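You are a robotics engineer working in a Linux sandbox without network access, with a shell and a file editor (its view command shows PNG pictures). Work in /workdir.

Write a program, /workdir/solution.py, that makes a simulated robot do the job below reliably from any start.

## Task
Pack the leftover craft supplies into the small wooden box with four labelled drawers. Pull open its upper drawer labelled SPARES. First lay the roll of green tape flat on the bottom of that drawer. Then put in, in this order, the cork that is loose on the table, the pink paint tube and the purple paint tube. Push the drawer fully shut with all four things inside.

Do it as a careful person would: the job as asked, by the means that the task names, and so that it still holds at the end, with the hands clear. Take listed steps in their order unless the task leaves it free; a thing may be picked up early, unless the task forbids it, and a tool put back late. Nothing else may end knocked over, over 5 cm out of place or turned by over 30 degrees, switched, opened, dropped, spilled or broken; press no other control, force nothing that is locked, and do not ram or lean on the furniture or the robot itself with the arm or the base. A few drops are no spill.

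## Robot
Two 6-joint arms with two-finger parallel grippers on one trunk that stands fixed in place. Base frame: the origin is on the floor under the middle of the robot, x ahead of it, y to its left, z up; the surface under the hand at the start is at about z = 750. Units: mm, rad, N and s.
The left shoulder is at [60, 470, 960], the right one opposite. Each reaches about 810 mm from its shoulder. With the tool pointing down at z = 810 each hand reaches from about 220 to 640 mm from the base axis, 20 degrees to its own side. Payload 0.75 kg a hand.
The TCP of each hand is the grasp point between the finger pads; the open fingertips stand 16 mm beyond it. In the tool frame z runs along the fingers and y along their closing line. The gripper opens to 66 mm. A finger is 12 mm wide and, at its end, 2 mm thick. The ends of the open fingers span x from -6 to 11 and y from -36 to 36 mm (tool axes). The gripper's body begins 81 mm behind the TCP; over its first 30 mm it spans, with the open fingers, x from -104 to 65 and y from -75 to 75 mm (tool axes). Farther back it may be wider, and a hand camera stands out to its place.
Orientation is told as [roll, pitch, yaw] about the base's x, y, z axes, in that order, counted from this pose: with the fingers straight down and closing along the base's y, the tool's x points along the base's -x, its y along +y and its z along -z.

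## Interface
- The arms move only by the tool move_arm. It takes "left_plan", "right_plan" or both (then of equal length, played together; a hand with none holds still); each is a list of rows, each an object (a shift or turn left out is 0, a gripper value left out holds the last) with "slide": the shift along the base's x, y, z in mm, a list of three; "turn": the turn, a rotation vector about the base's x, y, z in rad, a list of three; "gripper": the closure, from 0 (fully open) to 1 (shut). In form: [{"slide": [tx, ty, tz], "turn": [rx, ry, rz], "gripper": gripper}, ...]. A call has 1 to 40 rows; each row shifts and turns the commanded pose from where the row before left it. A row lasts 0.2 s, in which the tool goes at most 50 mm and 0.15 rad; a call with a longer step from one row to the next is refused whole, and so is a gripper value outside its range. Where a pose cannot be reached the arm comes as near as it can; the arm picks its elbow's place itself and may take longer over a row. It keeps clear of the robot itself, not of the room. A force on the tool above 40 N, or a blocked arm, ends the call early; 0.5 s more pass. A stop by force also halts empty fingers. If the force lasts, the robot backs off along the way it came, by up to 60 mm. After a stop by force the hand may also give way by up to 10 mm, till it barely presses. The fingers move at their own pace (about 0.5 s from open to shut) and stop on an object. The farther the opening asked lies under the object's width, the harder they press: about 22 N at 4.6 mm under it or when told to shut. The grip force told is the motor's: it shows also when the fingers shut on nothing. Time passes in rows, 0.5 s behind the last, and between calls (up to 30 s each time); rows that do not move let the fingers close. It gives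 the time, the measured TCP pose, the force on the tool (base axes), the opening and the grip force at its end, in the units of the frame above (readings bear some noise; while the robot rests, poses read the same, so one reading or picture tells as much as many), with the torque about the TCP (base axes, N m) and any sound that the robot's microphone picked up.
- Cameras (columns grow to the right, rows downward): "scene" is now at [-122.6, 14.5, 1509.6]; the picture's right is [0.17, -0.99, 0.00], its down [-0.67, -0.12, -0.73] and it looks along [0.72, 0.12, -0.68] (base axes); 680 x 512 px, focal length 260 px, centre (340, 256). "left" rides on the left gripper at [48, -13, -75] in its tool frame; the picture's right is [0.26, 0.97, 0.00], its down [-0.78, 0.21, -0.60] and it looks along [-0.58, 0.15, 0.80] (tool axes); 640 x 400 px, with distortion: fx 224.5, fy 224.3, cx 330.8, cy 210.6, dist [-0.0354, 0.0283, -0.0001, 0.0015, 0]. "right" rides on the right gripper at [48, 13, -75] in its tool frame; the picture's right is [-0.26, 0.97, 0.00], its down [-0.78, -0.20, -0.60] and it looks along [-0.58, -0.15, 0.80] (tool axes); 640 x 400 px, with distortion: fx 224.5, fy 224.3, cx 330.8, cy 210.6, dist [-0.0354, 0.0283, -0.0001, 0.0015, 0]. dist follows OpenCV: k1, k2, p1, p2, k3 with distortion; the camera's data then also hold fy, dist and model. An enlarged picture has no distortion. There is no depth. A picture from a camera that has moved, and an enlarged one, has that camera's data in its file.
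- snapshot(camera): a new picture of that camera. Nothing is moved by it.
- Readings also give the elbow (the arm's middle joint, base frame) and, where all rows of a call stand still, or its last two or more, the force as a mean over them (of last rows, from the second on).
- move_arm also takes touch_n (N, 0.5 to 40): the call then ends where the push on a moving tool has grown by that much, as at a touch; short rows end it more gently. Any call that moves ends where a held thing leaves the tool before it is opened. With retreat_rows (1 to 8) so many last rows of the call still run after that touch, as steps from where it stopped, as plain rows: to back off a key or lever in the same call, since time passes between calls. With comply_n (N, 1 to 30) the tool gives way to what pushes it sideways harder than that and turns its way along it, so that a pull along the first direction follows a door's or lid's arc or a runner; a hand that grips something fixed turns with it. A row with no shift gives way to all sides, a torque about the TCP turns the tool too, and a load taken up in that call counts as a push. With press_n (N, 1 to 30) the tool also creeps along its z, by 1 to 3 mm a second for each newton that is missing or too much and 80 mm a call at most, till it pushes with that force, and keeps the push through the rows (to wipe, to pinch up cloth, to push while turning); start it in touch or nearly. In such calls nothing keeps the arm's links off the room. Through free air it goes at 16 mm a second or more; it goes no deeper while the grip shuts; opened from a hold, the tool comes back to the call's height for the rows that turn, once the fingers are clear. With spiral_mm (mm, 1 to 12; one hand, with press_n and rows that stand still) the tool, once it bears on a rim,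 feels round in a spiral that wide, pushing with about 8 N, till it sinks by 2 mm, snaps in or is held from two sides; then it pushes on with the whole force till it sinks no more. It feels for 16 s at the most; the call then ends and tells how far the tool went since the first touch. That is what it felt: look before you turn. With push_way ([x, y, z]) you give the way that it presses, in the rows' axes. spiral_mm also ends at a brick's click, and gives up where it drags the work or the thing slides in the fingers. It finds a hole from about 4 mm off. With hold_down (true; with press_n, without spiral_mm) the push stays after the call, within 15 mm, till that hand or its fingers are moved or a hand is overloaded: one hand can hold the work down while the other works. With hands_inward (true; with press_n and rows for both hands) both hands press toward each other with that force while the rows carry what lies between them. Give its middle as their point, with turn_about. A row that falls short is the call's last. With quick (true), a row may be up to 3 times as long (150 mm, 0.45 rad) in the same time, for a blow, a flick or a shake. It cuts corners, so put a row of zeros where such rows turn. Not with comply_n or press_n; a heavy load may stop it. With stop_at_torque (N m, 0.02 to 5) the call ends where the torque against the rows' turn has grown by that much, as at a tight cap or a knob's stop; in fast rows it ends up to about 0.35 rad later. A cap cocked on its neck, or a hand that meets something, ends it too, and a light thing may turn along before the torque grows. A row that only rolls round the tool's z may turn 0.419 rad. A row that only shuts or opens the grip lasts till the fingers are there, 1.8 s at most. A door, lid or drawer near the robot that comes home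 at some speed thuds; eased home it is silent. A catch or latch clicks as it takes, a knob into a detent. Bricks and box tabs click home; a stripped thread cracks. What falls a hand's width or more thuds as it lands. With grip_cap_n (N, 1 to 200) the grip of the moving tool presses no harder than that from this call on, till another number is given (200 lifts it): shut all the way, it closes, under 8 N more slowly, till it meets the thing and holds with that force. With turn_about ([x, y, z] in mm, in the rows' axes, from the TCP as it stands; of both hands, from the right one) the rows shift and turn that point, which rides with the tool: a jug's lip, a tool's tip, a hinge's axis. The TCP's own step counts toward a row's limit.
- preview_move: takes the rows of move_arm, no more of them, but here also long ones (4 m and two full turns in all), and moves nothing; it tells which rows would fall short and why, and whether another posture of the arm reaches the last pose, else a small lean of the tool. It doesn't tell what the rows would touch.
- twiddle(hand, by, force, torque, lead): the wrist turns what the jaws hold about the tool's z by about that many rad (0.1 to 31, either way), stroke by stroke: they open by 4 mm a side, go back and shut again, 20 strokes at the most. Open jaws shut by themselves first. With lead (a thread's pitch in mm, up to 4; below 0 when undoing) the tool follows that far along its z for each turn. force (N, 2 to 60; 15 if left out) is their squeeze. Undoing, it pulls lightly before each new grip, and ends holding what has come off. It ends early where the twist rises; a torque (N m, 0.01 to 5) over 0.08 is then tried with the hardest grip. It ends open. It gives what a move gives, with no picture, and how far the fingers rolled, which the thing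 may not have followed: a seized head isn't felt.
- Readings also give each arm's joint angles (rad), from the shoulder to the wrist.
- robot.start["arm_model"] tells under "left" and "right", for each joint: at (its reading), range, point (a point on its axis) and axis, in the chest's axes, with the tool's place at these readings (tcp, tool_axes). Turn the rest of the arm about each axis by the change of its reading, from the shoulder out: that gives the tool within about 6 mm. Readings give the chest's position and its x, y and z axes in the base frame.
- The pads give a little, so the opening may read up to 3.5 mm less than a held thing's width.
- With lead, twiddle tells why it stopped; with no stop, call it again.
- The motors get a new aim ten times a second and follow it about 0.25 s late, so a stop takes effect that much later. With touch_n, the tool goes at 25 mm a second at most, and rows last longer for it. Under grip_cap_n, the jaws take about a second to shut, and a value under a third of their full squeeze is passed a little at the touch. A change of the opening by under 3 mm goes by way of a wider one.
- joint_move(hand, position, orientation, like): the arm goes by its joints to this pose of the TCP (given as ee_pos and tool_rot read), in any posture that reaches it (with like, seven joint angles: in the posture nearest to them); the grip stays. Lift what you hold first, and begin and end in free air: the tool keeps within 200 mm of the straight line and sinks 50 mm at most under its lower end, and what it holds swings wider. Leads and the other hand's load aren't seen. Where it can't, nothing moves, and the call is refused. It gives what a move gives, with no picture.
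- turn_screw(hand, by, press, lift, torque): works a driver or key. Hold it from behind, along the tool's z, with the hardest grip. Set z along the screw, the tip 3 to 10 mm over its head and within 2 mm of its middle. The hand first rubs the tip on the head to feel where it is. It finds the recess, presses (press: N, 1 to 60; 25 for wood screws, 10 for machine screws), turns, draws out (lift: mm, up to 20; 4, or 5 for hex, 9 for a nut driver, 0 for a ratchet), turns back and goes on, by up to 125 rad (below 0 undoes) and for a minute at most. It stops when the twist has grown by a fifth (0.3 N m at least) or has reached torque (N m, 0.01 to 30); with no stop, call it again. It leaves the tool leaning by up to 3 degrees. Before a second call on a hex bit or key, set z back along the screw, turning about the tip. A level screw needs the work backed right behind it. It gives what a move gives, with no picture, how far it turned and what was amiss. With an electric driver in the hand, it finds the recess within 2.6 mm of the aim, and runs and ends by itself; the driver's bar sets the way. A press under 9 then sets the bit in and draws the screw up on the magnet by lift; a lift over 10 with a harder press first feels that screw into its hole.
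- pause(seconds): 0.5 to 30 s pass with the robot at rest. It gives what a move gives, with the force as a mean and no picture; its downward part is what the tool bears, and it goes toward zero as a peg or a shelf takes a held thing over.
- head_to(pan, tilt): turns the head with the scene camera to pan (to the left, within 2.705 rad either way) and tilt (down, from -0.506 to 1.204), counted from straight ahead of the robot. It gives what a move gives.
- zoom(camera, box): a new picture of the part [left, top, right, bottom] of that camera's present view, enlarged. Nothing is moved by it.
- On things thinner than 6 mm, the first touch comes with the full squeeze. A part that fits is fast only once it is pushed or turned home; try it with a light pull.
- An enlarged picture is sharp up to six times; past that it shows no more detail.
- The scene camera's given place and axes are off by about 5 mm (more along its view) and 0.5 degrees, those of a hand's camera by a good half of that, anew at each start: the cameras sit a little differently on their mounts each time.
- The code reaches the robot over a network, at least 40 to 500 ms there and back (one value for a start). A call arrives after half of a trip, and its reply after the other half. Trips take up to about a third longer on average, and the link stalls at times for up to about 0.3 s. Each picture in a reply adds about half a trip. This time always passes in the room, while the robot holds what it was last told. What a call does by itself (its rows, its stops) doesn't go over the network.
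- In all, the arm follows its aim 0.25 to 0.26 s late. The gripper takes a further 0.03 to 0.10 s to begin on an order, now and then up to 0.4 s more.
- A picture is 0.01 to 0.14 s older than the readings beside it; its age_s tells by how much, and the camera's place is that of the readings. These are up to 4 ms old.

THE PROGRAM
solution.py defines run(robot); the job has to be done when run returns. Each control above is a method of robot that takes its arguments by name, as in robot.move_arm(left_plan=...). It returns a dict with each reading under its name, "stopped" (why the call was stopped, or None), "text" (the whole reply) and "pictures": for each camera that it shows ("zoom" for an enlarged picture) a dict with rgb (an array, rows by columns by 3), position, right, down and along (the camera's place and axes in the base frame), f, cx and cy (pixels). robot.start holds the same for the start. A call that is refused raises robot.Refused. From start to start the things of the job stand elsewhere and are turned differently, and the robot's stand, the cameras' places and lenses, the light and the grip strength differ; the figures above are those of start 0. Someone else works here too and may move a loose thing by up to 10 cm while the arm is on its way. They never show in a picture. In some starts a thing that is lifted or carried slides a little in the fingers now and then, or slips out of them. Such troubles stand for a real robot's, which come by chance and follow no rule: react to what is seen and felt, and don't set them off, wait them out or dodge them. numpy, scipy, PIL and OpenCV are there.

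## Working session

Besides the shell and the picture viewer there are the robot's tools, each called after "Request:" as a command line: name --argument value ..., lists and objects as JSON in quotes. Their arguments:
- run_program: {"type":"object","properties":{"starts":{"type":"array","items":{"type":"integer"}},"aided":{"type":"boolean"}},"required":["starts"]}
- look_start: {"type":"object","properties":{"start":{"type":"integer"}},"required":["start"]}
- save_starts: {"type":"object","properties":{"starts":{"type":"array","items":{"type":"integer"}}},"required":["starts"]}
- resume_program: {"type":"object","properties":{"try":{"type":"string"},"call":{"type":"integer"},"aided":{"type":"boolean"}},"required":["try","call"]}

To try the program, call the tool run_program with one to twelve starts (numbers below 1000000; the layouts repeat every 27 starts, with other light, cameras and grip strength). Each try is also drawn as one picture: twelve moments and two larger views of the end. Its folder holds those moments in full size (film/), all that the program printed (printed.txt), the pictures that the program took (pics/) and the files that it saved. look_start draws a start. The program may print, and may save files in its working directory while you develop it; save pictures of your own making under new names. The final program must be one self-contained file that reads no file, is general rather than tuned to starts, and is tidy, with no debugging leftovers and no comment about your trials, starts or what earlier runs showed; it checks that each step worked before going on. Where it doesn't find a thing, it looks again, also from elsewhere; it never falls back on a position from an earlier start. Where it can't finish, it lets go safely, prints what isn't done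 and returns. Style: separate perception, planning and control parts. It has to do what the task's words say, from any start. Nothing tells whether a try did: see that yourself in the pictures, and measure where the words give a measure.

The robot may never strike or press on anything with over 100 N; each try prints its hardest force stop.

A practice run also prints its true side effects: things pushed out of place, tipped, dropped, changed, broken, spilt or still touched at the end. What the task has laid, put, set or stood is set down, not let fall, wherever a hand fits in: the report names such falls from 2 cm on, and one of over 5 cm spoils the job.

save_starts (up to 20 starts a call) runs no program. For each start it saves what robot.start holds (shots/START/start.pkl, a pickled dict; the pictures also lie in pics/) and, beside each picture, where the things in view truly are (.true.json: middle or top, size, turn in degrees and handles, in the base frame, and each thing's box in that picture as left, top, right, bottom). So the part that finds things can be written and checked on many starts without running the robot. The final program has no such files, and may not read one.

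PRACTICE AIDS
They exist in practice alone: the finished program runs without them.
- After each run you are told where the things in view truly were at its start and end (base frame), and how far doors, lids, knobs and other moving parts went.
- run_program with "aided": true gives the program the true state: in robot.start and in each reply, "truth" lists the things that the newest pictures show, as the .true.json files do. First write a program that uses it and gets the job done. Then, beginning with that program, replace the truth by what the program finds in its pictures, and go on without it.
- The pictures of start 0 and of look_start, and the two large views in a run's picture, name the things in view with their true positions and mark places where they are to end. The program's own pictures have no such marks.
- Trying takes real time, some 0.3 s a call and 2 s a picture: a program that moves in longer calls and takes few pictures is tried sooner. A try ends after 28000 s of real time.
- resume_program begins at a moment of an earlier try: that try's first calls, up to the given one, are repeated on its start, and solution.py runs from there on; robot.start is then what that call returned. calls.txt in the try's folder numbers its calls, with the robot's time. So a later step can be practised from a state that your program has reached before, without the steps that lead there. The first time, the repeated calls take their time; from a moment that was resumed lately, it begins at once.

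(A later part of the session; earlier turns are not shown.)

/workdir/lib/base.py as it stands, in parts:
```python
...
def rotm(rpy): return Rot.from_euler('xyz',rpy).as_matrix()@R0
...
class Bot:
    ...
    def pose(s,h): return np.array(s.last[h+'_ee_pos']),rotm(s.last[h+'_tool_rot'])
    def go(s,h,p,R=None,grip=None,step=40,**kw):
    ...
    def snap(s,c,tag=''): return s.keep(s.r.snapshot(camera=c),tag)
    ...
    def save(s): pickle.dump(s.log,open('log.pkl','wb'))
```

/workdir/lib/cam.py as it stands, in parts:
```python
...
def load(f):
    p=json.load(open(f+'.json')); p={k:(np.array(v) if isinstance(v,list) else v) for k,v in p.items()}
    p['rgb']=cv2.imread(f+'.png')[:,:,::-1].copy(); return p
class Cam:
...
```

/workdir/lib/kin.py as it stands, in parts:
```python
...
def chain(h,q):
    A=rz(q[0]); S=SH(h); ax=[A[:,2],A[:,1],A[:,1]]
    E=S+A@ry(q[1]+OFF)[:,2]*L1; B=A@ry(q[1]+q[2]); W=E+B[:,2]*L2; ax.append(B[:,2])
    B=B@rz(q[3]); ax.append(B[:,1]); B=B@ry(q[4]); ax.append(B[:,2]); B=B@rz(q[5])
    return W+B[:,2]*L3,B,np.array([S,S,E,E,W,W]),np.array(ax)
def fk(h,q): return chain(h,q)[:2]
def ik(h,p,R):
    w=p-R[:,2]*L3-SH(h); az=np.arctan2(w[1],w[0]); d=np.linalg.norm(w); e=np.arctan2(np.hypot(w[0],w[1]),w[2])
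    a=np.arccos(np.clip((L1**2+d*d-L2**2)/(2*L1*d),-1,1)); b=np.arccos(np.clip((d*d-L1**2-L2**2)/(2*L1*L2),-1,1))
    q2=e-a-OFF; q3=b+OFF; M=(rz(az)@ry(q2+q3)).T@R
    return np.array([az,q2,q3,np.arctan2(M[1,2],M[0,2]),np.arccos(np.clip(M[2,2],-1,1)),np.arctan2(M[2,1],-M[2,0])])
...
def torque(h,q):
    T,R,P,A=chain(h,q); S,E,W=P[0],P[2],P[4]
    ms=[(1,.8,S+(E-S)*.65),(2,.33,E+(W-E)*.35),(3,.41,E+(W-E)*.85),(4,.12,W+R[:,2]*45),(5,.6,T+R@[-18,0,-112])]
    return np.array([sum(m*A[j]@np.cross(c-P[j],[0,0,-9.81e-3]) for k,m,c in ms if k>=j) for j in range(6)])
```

```bash
cd /workdir; cat > /tmp/c.py <<'E'
import sys; sys.path.insert(0,'lib')
from kin import *
from cam import Cam
from base import rotm
import pickle
np.set_printoptions(precision=2,suppress=True,linewidth=200)
for h in('left','right'):
    M=[];RR=[]
    for s in range(27):
        st=pickle.load(open(f'shots/{s}/start.pkl','rb')); c=Cam(st['pictures'][h]); T=np.array(st[h+'_ee_pos']); R=rotm(st[h+'_tool_rot'])
        M.append((c.p-T)@R); RR.append(R.T@c.R)
    print(h,np.mean(M,0),np.std(M,0),np.mean(RR,0).T.round(4).tolist(),np.std(RR,0).max())
D=pickle.load(open('/tmp/cal.pkl','rb'))
prev=None
for run,h,rd,cmd,p0,R0,p,R,cov,n,e in D[:42]:
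    T=np.array(rd[h+'_ee_pos']); Rt=rotm(rd[h+'_tool_rot']); q=ik(h,T,Rt); qc=ik(h,*cmd[h])
    print(h[0],'move',np.round((qc-prev)*1000).astype(int) if prev is not None else '', 'lag',np.round((qc-q)*1000).astype(int),'tau',torque(h,q)[1:5],'cam',(p0-T)@Rt)
    prev=qc
E
python3 /tmp/c.py
```

```text
left [ 48.33 -12.81 -74.8 ] [0.67 0.99 0.16] [[0.2564, 0.9666, 0.0], [-0.7757, 0.2057, -0.5966], [-0.5767, 0.1529, 0.8025]] 0.0009884518610548375
right [ 48.16  12.78 -74.78] [0.76 0.63 0.18] [[-0.2559, 0.9667, 0.0003], [-0.7756, -0.2051, -0.5969], [-0.577, -0.153, 0.8023]] 0.0011252711227112357
l move  lag [ -5  30 -26  10  -5  -8] tau [ 4.99  3.11 -0.04  0.09] cam [ 47.27 -14.93 -74.36]
l move [ -15  129  100   93 -287  -81] lag [ -7  32 -12  20  -5 -19] tau [ 5.29  2.71 -0.06  0.13] cam [ 47.98 -14.19 -73.53]
l move [ -31   42 -109  113 -199 -297] lag [ -5  28 -36  13   6 -12] tau [ 5.75  2.93 -0.09  0.24] cam [ 47.43 -14.62 -74.41]
l move [-283  101 -233  651  320 -826] lag [  0  26 -38  -2  17   5] tau [ 6.47  3.12 -0.34 -0.04] cam [ 47.99 -14.3  -74.61]
l move [  21  186 -157  248   -3 -163] lag [ -1  21 -36  -9  14   3] tau [ 7.31  3.1  -0.37 -0.13] cam [ 47.86 -14.89 -73.63]
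l move [  73   64 -102  -14  -37   82] lag [  1  16 -35 -20   9  18] tau [ 7.69  3.19 -0.36 -0.09] cam [ 47.98 -14.16 -74.57]
l move [ -63   76   98  514  155 -486] lag [ -3  15 -14  -5  12   3] tau [ 7.66  2.88 -0.38 -0.34] cam [ 48.5  -13.91 -74.52]
l move [  253  -294    28 -1536  -488  1328] lag [  3 -25 -33 -15  19   9] tau [ 7.14  3.4  -0.09  0.36] cam [ 48.11 -14.42 -74.8 ]
l move [   2   -5 -134  -27  225  726] lag [ -5 -26 -28  23  17 -13] tau [ 7.32  3.6  -0.02  0.36] cam [ 47.29 -13.58 -74.84]
l move [ 45   8 -51 -32 -46  64] lag [ -5 -16 -40  27   9 -27] tau [ 7.4   3.68 -0.    0.39] cam [ 46.95 -13.68 -74.12]
l move [   0   59   78    2 -137 -352] lag [ -3  15 -19  21  10 -24] tau [ 7.43  3.59 -0.04  0.41] cam [ 47.86 -14.36 -73.64]
l move [ -215   -57   347  1172   -57 -1884] lag [  1 -21  -5 -16   5  12] tau [ 6.66  2.91 -0.25 -0.09] cam [ 48.85 -13.65 -74.85]
l move [-117  -37 -107 -326  387  686] lag [ -1 -20 -35 -16  21  17] tau [ 6.6   3.03 -0.33 -0.06] cam [ 47.99 -13.85 -74.8 ]
l move [ 329 -272  242 -857  166 1203] lag [ 0 -7 -6  7  6 -4] tau [ 5.16  3.07 -0.04  0.09] cam [ 48.16 -14.13 -74.94]
r move [1845  441 -704    0  263 1147] lag [  5  20 -32 -10  10   8] tau [7.58 3.43 0.06 0.08] cam [ 46.51  13.64 -74.88]
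r move [  13   79  109  -87 -230   52] lag [  3  20 -14 -14   5   8] tau [7.72 3.25 0.09 0.11] cam [ 47.26  12.6  -73.9 ]
r move [  10   79 -179 -137 -148  254] lag [  4  17 -32 -15   3  15] tau [8.24 3.47 0.16 0.2 ] cam [ 47.07  13.2  -74.53]
r move [ 175  216 -466 -464  355  382] lag [  3  36 -70   0  33  -6] tau [8.97 3.6  0.42 0.08] cam [ 47.06  13.14 -74.23]
r move [ -60  -53  256 -245 -200  187] lag [ -2 -16 -32  -1  12  -4] tau [ 8.82  3.45  0.44 -0.02] cam [ 47.4   12.53 -73.42]
r move [ -64   87 -155   32   -8 -104] lag [  0  33 -67  15  24 -19] tau [9.04 3.58 0.44 0.04] cam [ 47.36  13.56 -73.77]
r move [  56   31  149 -481    8  405] lag [  2  20 -29   3  17 -11] tau [ 8.96  3.39  0.48 -0.17] cam [ 47.68  12.77 -73.48]
r move [-210 -316  154 1226 -367 -821] lag [ -2 -28 -38   8  23  -6] tau [8.46 3.65 0.14 0.34] cam [ 47.07  13.6  -74.76]
r move [  -5   32 -193   51  243 -752] lag [  3   5 -35 -21  18  10] tau [8.63 3.82 0.06 0.36] cam [ 47.26  12.3  -74.74]
r move [-40  12 -58   9 -44 -43] lag [  4  12 -30 -17   3  15] tau [8.71 3.88 0.06 0.4 ] cam [ 46.54  12.03 -73.86]
r move [   0   31  111  -13 -141  369] lag [  6  17 -25 -19  14  25] tau [8.72 3.81 0.09 0.4 ] cam [ 47.21  12.57 -73.83]
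r move [ 226   28  164 -713  -11 1362] lag [  2  21 -49  22  23 -20] tau [8.46 3.46 0.34 0.07] cam [ 47.86  12.98 -74.17]
r move [  98  147 -429  136  520 -604] lag [  0  36 -72   5  37 -15] tau [8.97 3.6  0.42 0.08] cam [ 47.31  13.37 -74.38]
r move [-198 -374  535  688   22 -689] lag [  2 -25 -11  -5  16   7] tau [7.73 3.4  0.06 0.07] cam [ 47.62  12.32 -75.07]
l move [-1932  -334   547     0  -213 -1234] lag [-18  34 -35  19   1 -25] tau [ 5.63  3.18 -0.04  0.09] cam [ 48.3  -14.6  -74.17]
l move [ -14  116   98   93 -266  -76] lag [-11  34 -17  22  -6 -27] tau [ 5.9   2.84 -0.07  0.12] cam [ 48.8  -13.59 -73.61]
l move [ -23   49 -121  132 -187 -296] lag [ -7  26 -31  15   0 -18] tau [ 6.41  3.07 -0.11  0.23] cam [ 48.33 -14.28 -74.83]
l move [-249  133 -293  575  333 -686] lag [ -7  26 -40   1  26  -4] tau [ 7.24  3.28 -0.36 -0.01] cam [ 49.1  -13.93 -75.03]
l move [  23  190 -185  215   -5 -109] lag [  1  28 -48  -4  23   0] tau [ 8.01  3.29 -0.4  -0.07] cam [ 48.5  -14.49 -74.61]
l move [  68   69 -115  -22  -28   88] lag [  1  31 -55 -11  19  12] tau [ 8.33  3.39 -0.4  -0.03] cam [ 48.32 -14.08 -75.22]
l move [ -59   59  110  499   90 -446] lag [ -8  29 -37 -11  28   9] tau [ 8.27  3.13 -0.42 -0.27] cam [ 48.24 -13.65 -75.12]
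l move [  230  -297    79 -1365  -432  1068] lag [ -1 -23 -33  -3  22  -6] tau [ 7.79  3.53 -0.11  0.35] cam [ 48.69 -14.23 -75.39]
l move [   4    9 -152  -45  229  745] lag [ -8 -11 -21  32   4 -26] tau [ 7.97  3.73 -0.04  0.36] cam [ 47.97 -13.61 -75.  ]
l move [ 43   8 -51 -18 -47  51] lag [ -8  -2 -22  37  -8 -34] tau [ 8.05  3.81 -0.03  0.4 ] cam [ 46.39 -14.23 -75.76]
l move [   0   48   87   11 -135 -364] lag [ -8  22 -20  27   4 -33] tau [ 8.05  3.71 -0.06  0.4 ] cam [ 48.77 -13.74 -74.75]
l move [ -204   -68   358   962   -71 -1650] lag [ -4 -17 -14 -16  11  13] tau [ 7.31  3.09 -0.28 -0.04] cam [ 49.05 -13.3  -75.39]
l move [-104  -17 -131 -237  399  616] lag [ -6 -14 -34  -1  22  -3] tau [ 7.34  3.21 -0.36 -0.03] cam [ 48.74 -13.43 -75.49]
l move [ 286 -297  316 -801  119 1058] lag [-1 -8 -8  4  4 -5] tau [ 5.82  3.15 -0.05  0.08] cam [ 48.93 -13.74 -75.06]
```

```bash
cd /workdir; cat > /tmp/exp.py <<'E'
def toolrot(az,tilt,roll):
    z=np.array([np.sin(tilt)*np.cos(az),np.sin(tilt)*np.sin(az),-np.cos(tilt)])
    ax=np.cross([0,0,-1.],z); n=np.linalg.norm(ax)
    T=Rot.from_rotvec(ax/n*tilt).as_matrix() if n>1e-9 else np.eye(3)
    return T@Rot.from_rotvec([0,0,roll]).as_matrix()@R0
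def run(robot):
    np.set_printoptions(precision=1,suppress=True,linewidth=200)
    b=Bot(robot); d=np.radians; h='left'
    for k in b.cmd: b.cmd[k][1]=R0
    b.go('right',[300,-420,1080],R0)
    b.go(h,[470,20,1000],toolrot(d(-45),d(25),d(-45)))
    for i in range(4):
        b.last=robot.pause(seconds=.5 if i<3 else 4); T,R=b.pose(h); p=b.snap(h)
        print(T,b.last[h+'_tool_rot'],b.last[h+'_joint angles'],(p['position']-T)@R,b.last[h+'_force'])
    qc=ik(h,*b.cmd[h]); q0=qc.copy(); log=[]
    def step(qn):
        p,R=fk(h,qn); p0,Rr=b.cmd[h]
        b.last=robot.move_arm(left_plan=[{'slide':list(p-p0),'turn':list(Rot.from_matrix(R@Rr.T).as_rotvec())}]); b.cmd[h]=[p,R]
        return ik(h,*b.pose(h))
    for j in range(6):
        print('joint',j); out=[]
        for s in [1]*7+[-1]*14+[1]*7:
            qc[j]+=s*[.004,.007,.008,.007,.007,.007][j]; q=step(qc); out.append((qc[j]-q0[j],q[j]-q0[j]))
        print((np.array(out).T*1000).round(0).astype(int)); print('all',(qc-q)*1000)
    b.save()
E
cat lib/base.py lib/kin.py /tmp/exp.py > solution.py
```

```text
(no output)
```

Request:
run_program --starts '[7]' --aided true

```text
start 7: the program ran to its end; ended at 171 s after 178 calls; force stops 0; side effects: none; picture: runs/007_start7/film.png
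truly, at the start (base frame, mm): spares drawer middle [594.0, -1.0, 867.0], slid to 0.0 (shut 0.0, open 95.0); insulating tape middle [316.0, 78.0, 759.0], turned 93.0 degrees; bottle cork middle [435.0, 253.0, 766.0], turned -12.0 degrees; pink paint tube middle [484.0, -149.0, 754.0], turned -90.0 degrees; purple paint tube middle [453.0, -240.0, 755.0], turned -90.0 degrees; pink paint tube cap middle [440.0, -149.0, 757.0], turned -90.0 degrees; tubes drawer middle [594.0, 101.0, 867.0], slid to 0.0 (shut 0.0, open 95.0); purple paint tube cap middle [409.0, -240.0, 758.0], turned -90.0 degrees; mini drawer chest middle [600.0, 50.0, 835.0], turned -90.0 degrees; corks drawer middle [594.0, 101.0, 785.0], slid to 0.0 (shut 0.0, open 95.0); kitchen scale tare button middle [522.0, 270.0, 769.0], slid to -0.0 (shut 0.0, open 2.0); sticks drawer middle [594.0, -1.0, 785.0], slid to 0.0 (shut 0.0, open 95.0)
truly, at the end (base frame, mm): spares drawer middle [594.0, -1.0, 867.0], slid to 0.0 (shut 0.0, open 95.0); insulating tape middle [316.0, 78.0, 759.0], turned 93.0 degrees; bottle cork middle [435.0, 253.0, 766.0], turned -12.0 degrees; pink paint tube middle [484.0, -149.0, 754.0], turned -90.0 degrees; purple paint tube middle [453.0, -240.0, 755.0], turned -90.0 degrees; tubes drawer middle [594.0, 101.0, 867.0], slid to 0.0 (shut 0.0, open 95.0); orange paint tube middle [594.0, 81.0, 850.0], turned -90.0 degrees; mini drawer chest middle [600.0, 50.0, 835.0], turned -90.0 degrees; green paint tube middle [594.0, 121.0, 849.0], turned -90.0 degrees; sticks drawer middle [594.0, -1.0, 785.0], slid to 0.0 (shut 0.0, open 95.0); corks drawer middle [594.0, 101.0, 785.0], slid to 0.0 (shut 0.0, open 95.0); pink paint tube cap middle [440.0, -149.0, 757.0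], turned -90.0 degrees; mixing cup middle [685.0, -155.0, 780.0], turned -90.0 degrees; purple paint tube cap middle [409.0, -240.0, 758.0], turned -90.0 degrees; dial middle [730.0, 185.0, 798.0], turned to 0.0 degrees (shut 0.0, open 355.0); kitchen timer middle [730.0, 185.0, 767.0], turned -90.0 degrees
truly, parts that move: spares drawer slides from 0 (shut) to 95 (open) mm: 0 at the start, 0 to 0 on the way, 0 at the end; tubes drawer slides from 0 (shut) to 95 (open) mm: 0 at the start, 0 to 0 on the way, 0 at the end; corks drawer slides from 0 (shut) to 95 (open) mm: 0 at the start, 0 to 0 on the way, 0 at the end; kitchen scale tare button slides from 0 (shut) to 2 (open) mm: -0 at the start, -0 to -0 on the way, -0 at the end; sticks drawer slides from 0 (shut) to 95 (open) mm: 0 at the start, 0 to 0 on the way, 0 at the end; dial turns from 0 (shut) to 355 (open) degrees: 0 at the start, 0 to 0 on the way, 0 at the end
300. -420. 1080.] err [2.  1.6 4.7] [-0.1  0.7  0.2] F [11.6, 2.7, 5.6] w 66.3 q [0.209, -0.358, 0.0, 1.854, 0.002, 1.658, 0.206] None
left cmd [ 470.   20. 1000.] err [-3.6  4.4 -0.9] [ 0.7  1.  -0.2] F [-15.6, 18.2, -5.6] w 66.1 q [0.836, 0.621, 0.0, 0.908, -0.017, 1.199, 0.051] None
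[467.2  23.6 999.3] [-0.004, -0.419, -0.789] [0.836, 0.623, 0.0, 0.904, -0.017, 1.197, 0.049] [ 47.9 -13.9 -74.9] [-15.3, 16.0, -3.9]
[467.5  23.5 999.5] [-0.003, -0.419, -0.787] [0.836, 0.623, 0.0, 0.904, -0.016, 1.196, 0.049] [ 48.  -13.8 -74.9] [-14.3, 14.4, -3.7]
[467.4  23.5 999.6] [-0.003, -0.42, -0.787] [0.836, 0.623, 0.0, 0.902, -0.016, 1.196, 0.049] [ 47.7 -13.6 -74.8] [-13.0, 13.4, -3.5]
[468.3  23.2 999.7] [-0.005, -0.422, -0.787] [0.836, 0.625, 0.0, 0.901, -0.016, 1.196, 0.049] [ 48.1 -14.1 -74.7] [-9.3, 9.7, -1.5]
joint 0
[[  4   8  12  16  20  24  28  24  20  16  12   8   4   0  -4  -8 -12 -16 -20 -24 -28 -24 -20 -16 -12  -8  -4   0]
 [  5  10  14  18  21  23  29  30  26  25  19  13  11   6   2   0  -5 -11 -13 -18 -21 -21 -19 -14 -10  -6  -1   3]]
all [ -2.9  -2.4  -1.1  14.8 -15.1 -11.3]
joint 1
[[  7  14  21  28  35  42  49  42  35  28  21  14   7   0  -7 -14 -21 -28 -35 -42 -49 -42 -35 -28 -21 -14  -7   0]
 [  3   5  11  19  28  31  45  46  46  47  46  46  44  39  32  27  23  17  11   4 -12 -12 -12 -14 -13 -12 -12  -5]]
all [ -4.2   5.3  -4.3  14.7 -14.7 -11.7]
joint 2
[[  8  16  24  32  40  48  56  48  40  32  24  16   8   0  -8 -16 -24 -32 -40 -48 -56 -48 -40 -32 -24 -16  -8   0]
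 [  3   5  18  31  40  46  57  58  55  33  29  22  12   0  -8 -15 -26 -37 -37 -47 -53 -38 -35 -39 -32 -20 -16  -5]]
all [ -4.5  -4.7   4.7   9.1 -16.9  -9. ]
joint 3
[[  7  14  21  28  35  42  49  42  35  28  21  14   7   0  -7 -14 -21 -28 -35 -42 -49 -42 -35 -28 -21 -14  -7   0]
 [ -8   1  10  16  19  28  34  32  25  18  12   6  -1  -9 -16 -22 -29 -35 -46 -45 -54 -53 -47 -38 -32 -30 -21 -13]]
all [ -4.4  -7.    5.4  13.4 -20.1  -7.6]
joint 4
[[  7  14  21  28  35  42  49  42  35  28  21  14   7   0  -7 -14 -21 -28 -35 -42 -49 -42 -35 -28 -21 -14  -7   0]
 [ 23  22  30  34  42  51  55  52  53  48  35  35  27  21  14  12   1  -6  -8 -21 -32 -32 -26 -11 -10   0   5  18]]
all [ -4.4  -7.2   3.4   8.5 -18.2  -6.7]
joint 5
[[  7  14  21  28  35  42  49  42  35  28  21  14   7   0  -7 -14 -21 -28 -35 -42 -49 -42 -35 -28 -21 -14  -7   0]
 [ 11  11  22  33  38  45  49  52  44  37  27  27  20  16   7  -2 -10 -16 -23 -29 -37 -39 -32 -26 -22 -14  -5  -1]]
all [-3.6 -8.1 -7.8  7.1 -6.1  1.1]
```

```bash
cd /workdir; cat > /tmp/c.py <<'E'
import sys; sys.path.insert(0,'lib')
from kin import *
from base import rotm,R0
import pickle
np.set_printoptions(precision=2,suppress=True,linewidth=200)
D=pickle.load(open('/tmp/cal.pkl','rb'))
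from scipy.optimize import least_squares
for run in('006_start0','006_start7','006_start13'):
  for hh in('left','right'):
    st=pickle.load(open(f'shots/{run.split("start")[1]}/start.pkl','rb'))
    rows=[]
    for r,h,rd,cmd,*_ in D:
        if r!=run or h!=hh: continue
        T=np.array(rd[h+'_ee_pos']); Rt=rotm(rd[h+'_tool_rot']); q=ik(h,T,Rt); T,R,P,A=chain(h,q)
        tau=np.array([A[j]@(np.cross(T-P[j],rd[h+'_force'])/1000+rd[h+'_moment']) for j in range(6)])
        rows.append((q,cmd[h],tau))
    def res(x,raw=False):
        o=[]
        for q,(p,R),tau in rows:
            lag=(ik(hh,p+x[:3],R@Rot.from_rotvec(x[3:6]/1000).as_matrix())-q)*1000
            o.append(np.r_[lag,tau] if raw else lag+tau*x[6:12]-x[12:18]*0)
        return np.array(o) if raw else np.ravel(o)
    o=least_squares(res,np.zeros(18)); print(run,hh,st[hh+'_tool_rot'],o.x[:12],res(o.x).reshape(-1,6).std(0))
    if run=='006_start7': print(res(o.x,True))
E
python3 /tmp/c.py
```

```text
006_start0 left [0.009, 0.007, -0.002] [  -2.03    1.79    1.61    8.42   -2.68    2.34    0.77    6.13    3.43   -5.62    0.14 -131.33] [ 2.2  14.2   4.29  8.44  6.85  6.77]
006_start0 right [-0.007, 0.003, 0.0] [ -1.49  -2.37  -0.81  -9.51   4.24  -1.56   0.2    2.08   2.08 -10.17  -0.   -36.01] [ 1.88 17.45  5.62  6.58  6.71  6.98]
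006_start7 left [0.012, 0.005, 0.0] [ -0.78   2.7    3.89  14.1   -0.66   2.56  -0.33   6.6    2.78  -0.73   0.35 -26.96] [ 4.11 13.74  4.83  8.15  7.24  7.02]
[[ -8.87  15.99 -23.31   5.37  -1.21  -7.7    0.12   1.22   4.67   0.23   2.85   0.03]
 [ -1.9   14.65  -1.35   5.92 -11.51  -4.77   0.44  -2.56  -2.55   0.12  -0.53  -0.04]
 [ -0.26   7.29 -12.58  -2.94 -11.6    5.67   0.78   0.42   4.33  -0.12   2.74  -0.06]
 [ -4.57   3.78 -14.47   4.16   7.93  -2.42   1.91   0.41   4.42  -0.91   2.75  -0.04]
 [  3.5    3.84 -16.23   4.58   3.11  -5.42   1.83  -0.16   3.74  -0.92   3.03  -0.02]
 [  4.17   5.97 -20.5   -3.13  -3.21   5.94   2.07   0.43   4.21  -0.81   3.44   0.04]
 [ -4.53   5.15  -2.75   5.62  13.07  -5.29  -0.33  -2.63  -2.15   0.77  -0.39  -0.05]
 [  4.32 -41.68 -10.77 -21.46   4.93  15.63  -0.1    4.65   2.85  -0.11   0.6    0.  ]
 [ -0.84 -26.06  -7.48   7.87   1.15  -1.24  -0.42   3.9    4.43  -0.26   1.88  -0.08]
 [ -0.67 -17.03  -8.82  10.92 -10.38  -6.6   -0.44   2.07   4.14  -0.04   2.65   0.06]
 [ -0.75   4.6   -0.56   1.02  -7.25  -3.77   0.54  -3.16  -2.85   0.08  -0.94  -0.04]
 [ -1.21 -35.75  10.29   8.72  -4.52  -5.95  -1.53   0.97  -3.11   0.35  -2.21  -0.07]
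 [ -3.55 -35.83  -9.04   1.61   4.06  -2.1    0.33   4.19   2.76  -0.78  -0.04   0.03]
 [  7.54 -25.71   4.45  -9.4    1.77  12.44  -0.15   0.27  -4.61  -0.    -3.47   0.02]]
006_start7 right [-0.011, 0.005, 0.002] [ -1.94  -2.42   2.25 -14.36   0.13  -3.17   0.61   3.67   2.39  -5.33   0.6  -21.21] [ 2.96 12.25  5.16  9.47  7.51  7.72]
[[  4.15   9.99 -15.12   2.81  -0.34  -4.11   0.03   1.6    5.46   0.13   3.07   0.03]
 [  5.21  16.22  -7.6   -2.06  -7.23   2.46  -0.33  -2.6   -2.45  -0.09  -0.48   0.04]
 [  3.11   9.44 -17.    -6.05 -12.     1.81  -0.52   0.78   4.9    0.26   3.34   0.05]
 [  2.4    4.86 -20.61  -4.37   7.96   0.53  -2.41   1.05   5.09   0.9    3.69   0.04]
 [ -0.76   5.41   0.89  -8.85  -6.37   7.79   0.77  -2.62  -2.47  -0.66  -0.45   0.03]
 [ -2.23   2.9  -13.82   1.72  -6.41   1.85  -2.29   0.41   4.6    0.85   3.82  -0.09]
 [  1.55   1.08   3.76  -9.08   3.99   5.49   1.06  -3.77  -3.03  -1.12  -0.57   0.03]
 [ -5.59 -36.21 -13.78  29.7    5.98 -24.19   0.36   4.84   3.6    0.13   0.94  -0.04]
 [  1.33 -27.68  -9.31 -12.02   1.91   4.5    0.1    4.29   4.35  -0.01   1.66  -0.05]
 [ -2.83 -18.52  -8.16  -1.37 -14.91  -1.51   0.58   2.51   4.15   0.09   2.57  -0.07]
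 [ -1.05  -2.78  13.25  -3.47 -12.97   7.95   1.04  -3.16  -2.98   0.03  -1.02  -0.11]
 [  1.84   3.29   0.96  -2.98  -0.56   4.5   -0.37  -2.58  -1.36  -0.23  -0.16   0.09]
 [  1.94   3.43 -14.97   4.35   4.87  -5.27  -3.26   0.88   5.15   0.53   3.87  -0.05]
 [ -3.92 -25.05  -0.31   8.06   6.32  -4.03   0.28  -0.33  -5.44   0.01  -4.13  -0.  ]]
006_start13 left [0.007, 0.005, -0.002] [ -1.5    2.25  -1.46   7.68  -0.82   3.17  -0.99   5.67   2.25  -0.31   1.78 -76.48] [ 5.24 12.44  3.47  8.34  6.09  5.36]
006_start13 right [-0.009, 0.005, 0.0] [ -0.2   -2.     2.21 -14.06  -0.26   4.27  -0.33   4.52   2.89 -11.51   0.9  -99.88] [ 2.35 12.9  10.32  8.23  7.33  6.32]
```

```bash
cd /workdir; cat > /tmp/exp.py <<'E'
def toolrot(az,tilt,roll):
    z=np.array([np.sin(tilt)*np.cos(az),np.sin(tilt)*np.sin(az),-np.cos(tilt)])
    ax=np.cross([0,0,-1.],z); n=np.linalg.norm(ax)
    T=Rot.from_rotvec(ax/n*tilt).as_matrix() if n>1e-9 else np.eye(3)
    return T@Rot.from_rotvec([0,0,roll]).as_matrix()@R0
class Servo:
    def __init__(s,b,h): s.b=b; s.h=h; s.c=np.zeros(6); s.side=np.zeros(6); s.log=[]
    def half(s,q):
        t=torque(s.h,q); return np.array([2,2.8*t[1],1.6*t[2],3,4,3])/1000
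    def move(s,p,R,step=20,tag=''):
        b,h=s.b,s.h; p0,Ra=b.pose(h); rv=Rot.from_matrix(R@Ra.T).as_rotvec()
        n=int(max(1,np.ceil(np.linalg.norm(p-p0)/step),np.ceil(np.linalg.norm(rv)/(step*.003))))
        qp=ik(h,p0,Ra); qs=qp.copy(); rows=[]; pc,Rc=b.cmd[h]; Q=[]; QC=[]
        for k in range(1,n+1):
            q=ik(h,p0+(p-p0)*k/n,Rot.from_rotvec(rv*k/n).as_matrix()@Ra)
            s.side=np.clip(s.side+(q-qp)/np.array([.002,.0015,.004,.006,.006,.006]),-1,1); qp=q
            qc=q+s.c+s.half(q)*s.side; qc[2]=max(qc[2],.3); pn,Rn=fk(h,qc); Q.append(q); QC.append(qc)
            d=pn-pc; r=Rot.from_matrix(Rn@Rc.T).as_rotvec(); m=int(max(1,np.ceil(np.linalg.norm(d)/49),np.ceil(np.linalg.norm(r)/.145)))
            rows+=[{'slide':list(d/m),'turn':list(r/m)}]*m; pc,Rc=pn,Rn
        while rows:
            b.last=b.r.move_arm(**{h+'_plan':rows[:40]}); rows=rows[40:]
        b.cmd[h]=[pc,Rc]; T,Rt=b.pose(h); qm=ik(h,T,Rt)
        s.log.append(dict(h=h,tag=tag,qs=qs,Q=Q,QC=QC,qm=qm,side=s.side.copy(),c=s.c.copy(),F=b.last[h+'_force'],t=b.last['time_s'],stop=b.last['stopped'],j=b.last[h+'_joint angles']))
        s.c+=.6*(q-qm)*abs(s.side)
        print(h[0],tag,'d',(p-p0),'err',T-p,np.degrees(Rot.from_matrix(Rt@R.T).as_rotvec()),'q',(qm-q)*1000,'side',s.side,'F',b.last[h+'_force'],'el %.2f'%qm[2],b.last['stopped'] or '')
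        return T-p
def run(robot):
    np.set_printoptions(precision=1,suppress=True,linewidth=250)
    b=Bot(robot); d=np.radians; rng=np.random.default_rng(int(abs(robot.start['left_ee_pos'][0])*10))
    for k in b.cmd: b.cmd[k][1]=R0
    S={h:Servo(b,h) for h in b.cmd}; park={'left':np.array([300,420,1080.]),'right':np.array([300,-420,1080.])}
    for h in S: S[h].move(park[h],R0,40)
    for h,sg in(('left',1),('right',-1)):
        for P,R in(([350,220*sg,900],toolrot(d(-40*sg),d(10),d(-30*sg))),([440,-20*sg,980],toolrot(d(-50*sg),d(25),d(-50*sg))),([440,-50*sg,980],toolrot(d(-50*sg),d(27),d(20*sg)))):
            P=np.array(P,float); S[h].move(P,R,35,'far')
            for i in range(7):
                T=P+rng.uniform(-1,1,3)*[8,8,5]+[0,0,-40*(i%2)]
                e=S[h].move(T,R,10,'go')
                for k in range(3):
                    if np.linalg.norm(e)<1.2: break
                    e=S[h].move(T,R,10,'  fix')
        S[h].move(park[h],R0,40)
    pickle.dump(S['left'].log+S['right'].log,open('log.pkl','wb'))
E
cat lib/base.py lib/kin.py /tmp/exp.py > solution.py
```

```text
(no output)
```

Request:
run_program --starts '[3,9]' --aided true

```text
start 3: the program ran to its end; ended at 162 s after 128 calls; force stops 0; side effects: none; picture: runs/008_start3/film.png
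truly, at the start (base frame, mm): spares drawer middle [644.0, -1.0, 867.0], slid to 0.0 (shut 0.0, open 95.0); insulating tape middle [399.0, 324.0, 759.0], turned -107.0 degrees; bottle cork middle [480.0, 144.0, 766.0], turned -5.0 degrees; pink paint tube middle [534.0, -149.0, 754.0], turned -90.0 degrees; purple paint tube middle [503.0, -240.0, 755.0], turned -90.0 degrees; pink paint tube cap middle [490.0, -149.0, 757.0], turned -90.0 degrees; purple paint tube cap middle [459.0, -240.0, 758.0], turned -90.0 degrees; tubes drawer middle [644.0, 101.0, 867.0], slid to 0.0 (shut 0.0, open 95.0)
truly, at the end (base frame, mm): spares drawer middle [644.0, -1.0, 867.0], slid to 0.0 (shut 0.0, open 95.0); insulating tape middle [399.0, 324.0, 759.0], turned -107.0 degrees; bottle cork middle [480.0, 144.0, 766.0], turned -5.0 degrees; pink paint tube middle [534.0, -149.0, 754.0], turned -90.0 degrees; purple paint tube middle [503.0, -240.0, 755.0], turned -90.0 degrees; purple paint tube cap middle [459.0, -240.0, 758.0], turned -90.0 degrees
truly, parts that move: spares drawer slides from 0 (shut) to 95 (open) mm: 0 at the start, 0 to 0 on the way, 0 at the end; tubes drawer slides from 0 (shut) to 95 (open) mm: 0 at the start, 0 to 0 on the way, 0 at the end; kitchen scale tare button slides from 0 (shut) to 2 (open) mm: -0 at the start, -0 to -0 on the way, -0 at the end; small-tools drawer slides from 0 (shut) to 320 (open) mm: 0 at the start, 0 to 0 on the way, 0 at the end; corks drawer slides from 0 (shut) to 95 (open) mm: 0 at the start, 0 to 0 on the way, 0 at the end; sticks drawer slides from 0 (shut) to 95 (open) mm: 0 at the start, 0 to 0 on the way, 0 at the end; dial turns from 0 (shut) to 355 (open) degrees: 0 at the start, 0 to 0 on the way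, 0 at the end; paper drawer slides from 0 (shut) to 320 (open) mm: 0 at the start, 0 to 0 on the way, 0 at the end
0.8 -1.   0.4] F [17.7, 24.4, 3.2] el 0.91 
r   fix d [-0.6  1.5 -0.3] err [ 0.3 -0.1 -0.4] [ 0.4 -0.2 -0.2] q [ -0.2  -5.6  13.7  -1.3 -15.5   4.3] side [-0.6  1.  -1.   1.  -0.3 -1. ] F [1.0, 2.0, 5.5] el 0.92 
r go d [ 8.5 14.1 38.2] err [-0.9  0.9 -6.1] [-0.3  0.2 -0.1] q [ 2.9  5.1  8.7 -3.2 -7.2  5.8] side [ 0.4  1.  -1.   1.   1.  -1. ] F [-17.7, -25.6, -6.6] el 0.57 
r   fix d [ 0.9 -0.9  6.1] err [-1.3  1.1  0.5] [0.1 0.2 0.3] q [ 0.9  2.6 -6.9  5.9  4.7 -4.4] side [-1. -1. -1.  1.  1. -1.] F [0.1, 0.9, -7.3] el 0.55 
r   fix d [ 1.3 -1.1 -0.5] err [-0.2  0.   6.1] [ 0.3 -0.2  0.2] q [ -0.3  -1.8 -15.5   2.1  11.7  -4.2] side [-1.  -1.   0.7  0.   0.2 -0.3] F [-1.6, -2.9, -6.3] el 0.55 
r   fix d [ 0.2 -0.  -6.1] err [ 0.1 -0.1  2.4] [ 0.2 -0.3  0.2] q [-0.2 -7.4  7.6  0.  -6.4 -3.8] side [-0.9  0.2  1.  -0.3 -1.   0.4] F [8.3, 11.6, 6.0] el 0.57 
r go d [  1.2 -11.7 -46.3] err [-0.3 -0.2  1.2] [ 0.  -0.1  0. ] q [ 0.4 -2.8  1.5 -0.8  0.6 -0.2] side [-1.  -1.   1.   0.3 -1.  -0.2] F [19.7, 26.9, 1.4] el 0.85 
r   fix d [ 0.3  0.2 -1.2] err [-0.3 -0.  -0.2] [ 0.1 -0.1  0.1] q [ 0.4 -3.3  7.6 -0.3 -6.9 -0.3] side [-1.   0.9  0.6  0.4 -1.  -0.2] F [3.2, 4.4, 5.7] el 0.85 
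r go d [-8.6  7.4 47.1] err [-0.9 -1.3 -4.9] [-0.6  0.5  0.1] q [-0.5  3.8  5.4  1.7  4.7 -2.2] side [ 1.   1.  -1.  -0.8  1.   1. ] F [-16.2, -25.7, -7.5] el 0.67 
r   fix d [0.9 1.3 4.9] err [ 0.3 -0.4  2.4] [ 0.1 -0.1  0. ] q [-0.7 -1.3 -4.9  0.1  4.5 -1.9] side [ 1.  -1.  -1.  -1.   0.2  1. ] F [6.9, 9.7, -1.7] el 0.66 
r   fix d [-0.3  0.4 -2.4] err [ 0.3  0.  -0.2] [ 0.1 -0.1 -0.1] q [ 0.2 -0.9  3.1 -1.9 -3.7  2.6] side [ 1.  -0.1  0.2 -1.  -0.5  1. ] F [-6.0, -9.5, -5.8] el 0.67 
r go d [ -5.2   4.6 -38.4] err [0.3 0.1 4.6] [ 0.2 -0.3 -0. ] q [ 0.4 -5.2 -3.8 -2.3  3.1  1. ] side [ 1.   0.6  1.  -1.  -1.   1. ] F [3.3, 4.7, 5.2] el 0.80 
r   fix d [-0.3 -0.1 -4.6] err [-0.   0.2 -5.8] [-0.4  0.1 -0. ] q [ 1.1  7.9  3.1 -3.5 -4.8  2.2] side [ 0.8  1.   1.  -0.6 -1.   0.8] F [-6.0, -9.4, 0.4] el 0.81 
r   fix d [ 0.  -0.2  5.8] err [-0.7  0.2  0.3] [ 0.1  0.1 -0.1] q [ 0.5 -2.2  3.4  2.3 -1.9  2. ] side [ 0.3 -1.   0.2 -0.  -0.2  0.5] F [4.7, 9.6, -4.1] el 0.81 
r go d [  8.9 -11.7  32. ] err [-0.7 -0.7  0.3] [-0.   0.1 -0.2] q [ 0.3 -3.4  4.5 -0.   1.   3.3] side [-1. -1. -1.  1.  1. -1.] F [-0.7, -1.4, -8.9] el 0.74 
r  d [-141.5 -464.2  103.9] err [2.9 0.6 9.3] [ 0.9 -0.9  0.3] q [ -9.4  -0.1 -30.8  11.7  12.4 -13.6] side [-1. -1.  1. -1.  1. -1.] F [10.9, 2.3, 6.4] el 1.85

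start 9: the program ran to its end; ended at 184 s after 114 calls; force stops 0; side effects: none; picture: runs/008_start9/film.png
truly, at the start (base frame, mm): spares drawer middle [594.0, -51.0, 867.0], slid to 0.0 (shut 0.0, open 95.0); insulating tape middle [262.0, 180.0, 759.0], turned 89.0 degrees; bottle cork middle [457.0, 219.0, 766.0], turned -84.0 degrees; pink paint tube middle [484.0, -199.0, 754.0], turned -90.0 degrees; purple paint tube middle [454.0, -290.0, 755.0], turned -90.0 degrees; pink paint tube cap middle [440.0, -199.0, 757.0], turned -90.0 degrees; purple paint tube cap middle [409.0, -290.0, 758.0], turned -90.0 degrees; tubes drawer middle [594.0, 51.0, 867.0], slid to 0.0 (shut 0.0, open 95.0); mini drawer chest middle [600.0, 0.0, 835.0], turned -90.0 degrees; sticks drawer middle [594.0, -51.0, 785.0], slid to 0.0 (shut 0.0, open 95.0); kitchen scale tare button middle [522.0, 221.0, 769.0], slid to -0.0 (shut 0.0, open 2.0)
truly, at the end (base frame, mm): spares drawer middle [594.0, -51.0, 867.0], slid to 0.0 (shut 0.0, open 95.0); insulating tape middle [262.0, 180.0, 759.0], turned 89.0 degrees; bottle cork middle [457.0, 219.0, 766.0], turned -84.0 degrees; pink paint tube middle [484.0, -199.0, 754.0], turned -90.0 degrees; purple paint tube middle [454.0, -290.0, 755.0], turned -90.0 degrees; purple paint tube cap middle [409.0, -290.0, 758.0], turned -90.0 degrees; yellow sand jar lid middle [545.0, -375.0, 755.0], turned -90.0 degrees; pink paint tube cap middle [440.0, -199.0, 757.0], turned -90.0 degrees; kitchen scale tare button middle [522.0, 221.0, 769.0], slid to -0.0 (shut 0.0, open 2.0); yellow sand jar middle [625.0, -435.0, 789.0], turned -98.0 degrees
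truly, parts that move: spares drawer slides from 0 (shut) to 95 (open) mm: 0 at the start, 0 to 0 on the way, 0 at the end; tubes drawer slides from 0 (shut) to 95 (open) mm: 0 at the start, 0 to 0 on the way, 0 at the end; sticks drawer slides from 0 (shut) to 95 (open) mm: 0 at the start, 0 to 0 on the way, 0 at the end; kitchen scale tare button slides from 0 (shut) to 2 (open) mm: -0 at the start, -0 to -0 on the way, -0 at the end; corks drawer slides from 0 (shut) to 95 (open) mm: 0 at the start, 0 to 0 on the way, 0 at the end; dial turns from 0 (shut) to 355 (open) degrees: 0 at the start, 0 to 0 on the way, 0 at the end
0.7 -1.   1. ] F [3.4, 3.4, 7.2] el 0.78 
r go d [-4.4 -5.9 44.7] err [0.9 0.4 0.3] [-0.  -0.2 -0.5] q [ 1.3  5.1 -9.9 -7.4  4.1  9.9] side [ 0.4 -1.  -1.   0.3  1.  -0.6] F [0.0, 0.1, -8.6] el 0.68 
r go d [ -5.8  -3.8 -44. ] err [-1.5  1.4  0.1] [0.1 0.1 0.1] q [ 2.6  1.1 -2.3  2.1  1.2 -0.2] side [ 1.  -1.   1.   0.6 -1.  -0.2] F [18.1, 26.5, 1.9] el 0.90 
r   fix d [ 1.5 -1.4 -0.1] err [-1.2  0.6  0.2] [ 0.  -0.1  0.3] q [ 2.  -2.   3.4  0.3 -2.2 -2.9] side [-0.3 -1.   1.   0.3 -1.  -0.2] F [14.4, 22.1, -0.3] el 0.90 
r   fix d [ 1.2 -0.6 -0.2] err [-0.2 -0.4 -2.6] [ 0.  -0.1 -0.1] q [  0.4  -1.8  12.4  -2.3 -11.1   2.9] side [-1.   0.4  0.1  0.2 -0.6  0.3] F [-6.5, -8.8, -3.0] el 0.91 
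r   fix d [0.2 0.4 2.6] err [-0.5 -1.6 -2. ] [-0.5  0.3 -0.1] q [-0.3  1.6  0.9 -1.7  7.9  0.7] side [-1.   1.  -1.   0.6  1.  -0.2] F [-16.2, -21.3, -3.7] el 0.90 
r go d [ 3.4 -3.4 47.7] err [ 0.9  0.2 -0.6] [-0.2  0.  -0. ] q [ -0.5   7.1 -11.7  -1.5   7.7  -1. ] side [-1. -1. -1.  1.  1. -1.] F [-0.3, 2.1, -8.5] el 0.76 
r go d [  1.2  12.4 -38.4] err [-0.  -1.7  1. ] [-0.1 -0.  -0.2] q [-0.7 -7.   9.4 -3.  -1.1  3.5] side [ 1.   1.   1.   0.1 -1.   1. ] F [2.5, 1.5, 5.6] el 0.80 
r   fix d [ 0.   1.7 -1. ] err [ 0.5 -0.2 -1.3] [-0.1 -0.   0. ] q [-0.7  0.9  2.7 -0.7 -3.4 -1.1] side [ 1.   1.  -1.   0.6 -0.8  0.4] F [-16.4, -23.9, -3.2] el 0.79 
r   fix d [-0.5  0.2  1.3] err [ 0.8  0.3 -1.1] [ 0.2 -0.1 -0.1] q [-0.7  0.4  4.1 -0.6 -8.1  0.7] side [ 1.   0.4 -1.   0.8 -0.3  0.6] F [-4.5, -9.0, -3.7] el 0.79 
r   fix d [-0.8 -0.3  1.1] err [-1.   1.6  0.3] [0.2 0.1 0.2] q [ 1.3  1.1 -2.2  5.  -1.7 -3.2] side [ 1.   0.1 -1.   0.9  1.   0.5] F [11.5, 17.4, 3.6] el 0.79 
r go d [ 3.2 -6.7 34.2] err [ 1.1 -0.4  2. ] [ 0.1 -0.1  0.3] q [-2.7 -0.  -5.7  3.3  2.8 -8.4] side [-1. -1. -1.  1.  1. -1.] F [0.0, -0.3, -8.6] el 0.69 
r   fix d [-1.1  0.4 -2. ] err [ 1.8 -0.9  3.4] [ 0.2 -0.5 -0.3] q [-1.3 -5.   0.5 -6.4 -2.9  4.2] side [ 0.4 -1.   0.4  0.4  0.5  0.4] F [19.8, 27.2, 4.4] el 0.69 
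r   fix d [-1.8  0.9 -3.4] err [-0.7 -0.8 -1. ] [-0.   0.2 -0.1] q [-0.4 -4.8 11.6  1.7 -4.6  1.9] side [ 1.   1.   0.3  1.   1.  -0.3] F [3.9, 3.6, 6.2] el 0.71 
r   fix d [0.7 0.8 1. ] err [-0.6 -0.2 -4.3] [-0.4  0.4  0.2] q [-0.5  6.8 -1.2  3.8  4.3 -5. ] side [ 1.   1.  -1.   0.7  1.  -0.6] F [-18.0, -26.2, -6.1] el 0.69 
r  d [-139.6 -470.3  107.5] err [ 0.  -0.7  6.3] [ 0.5 -0.8  0.1] q [ -7.8  -9.1 -13.6   6.1   7.2  -9.4] side [-1. -1.  1. -1.  1. -1.] F [11.5, 3.0, 6.2] el 1.87
```

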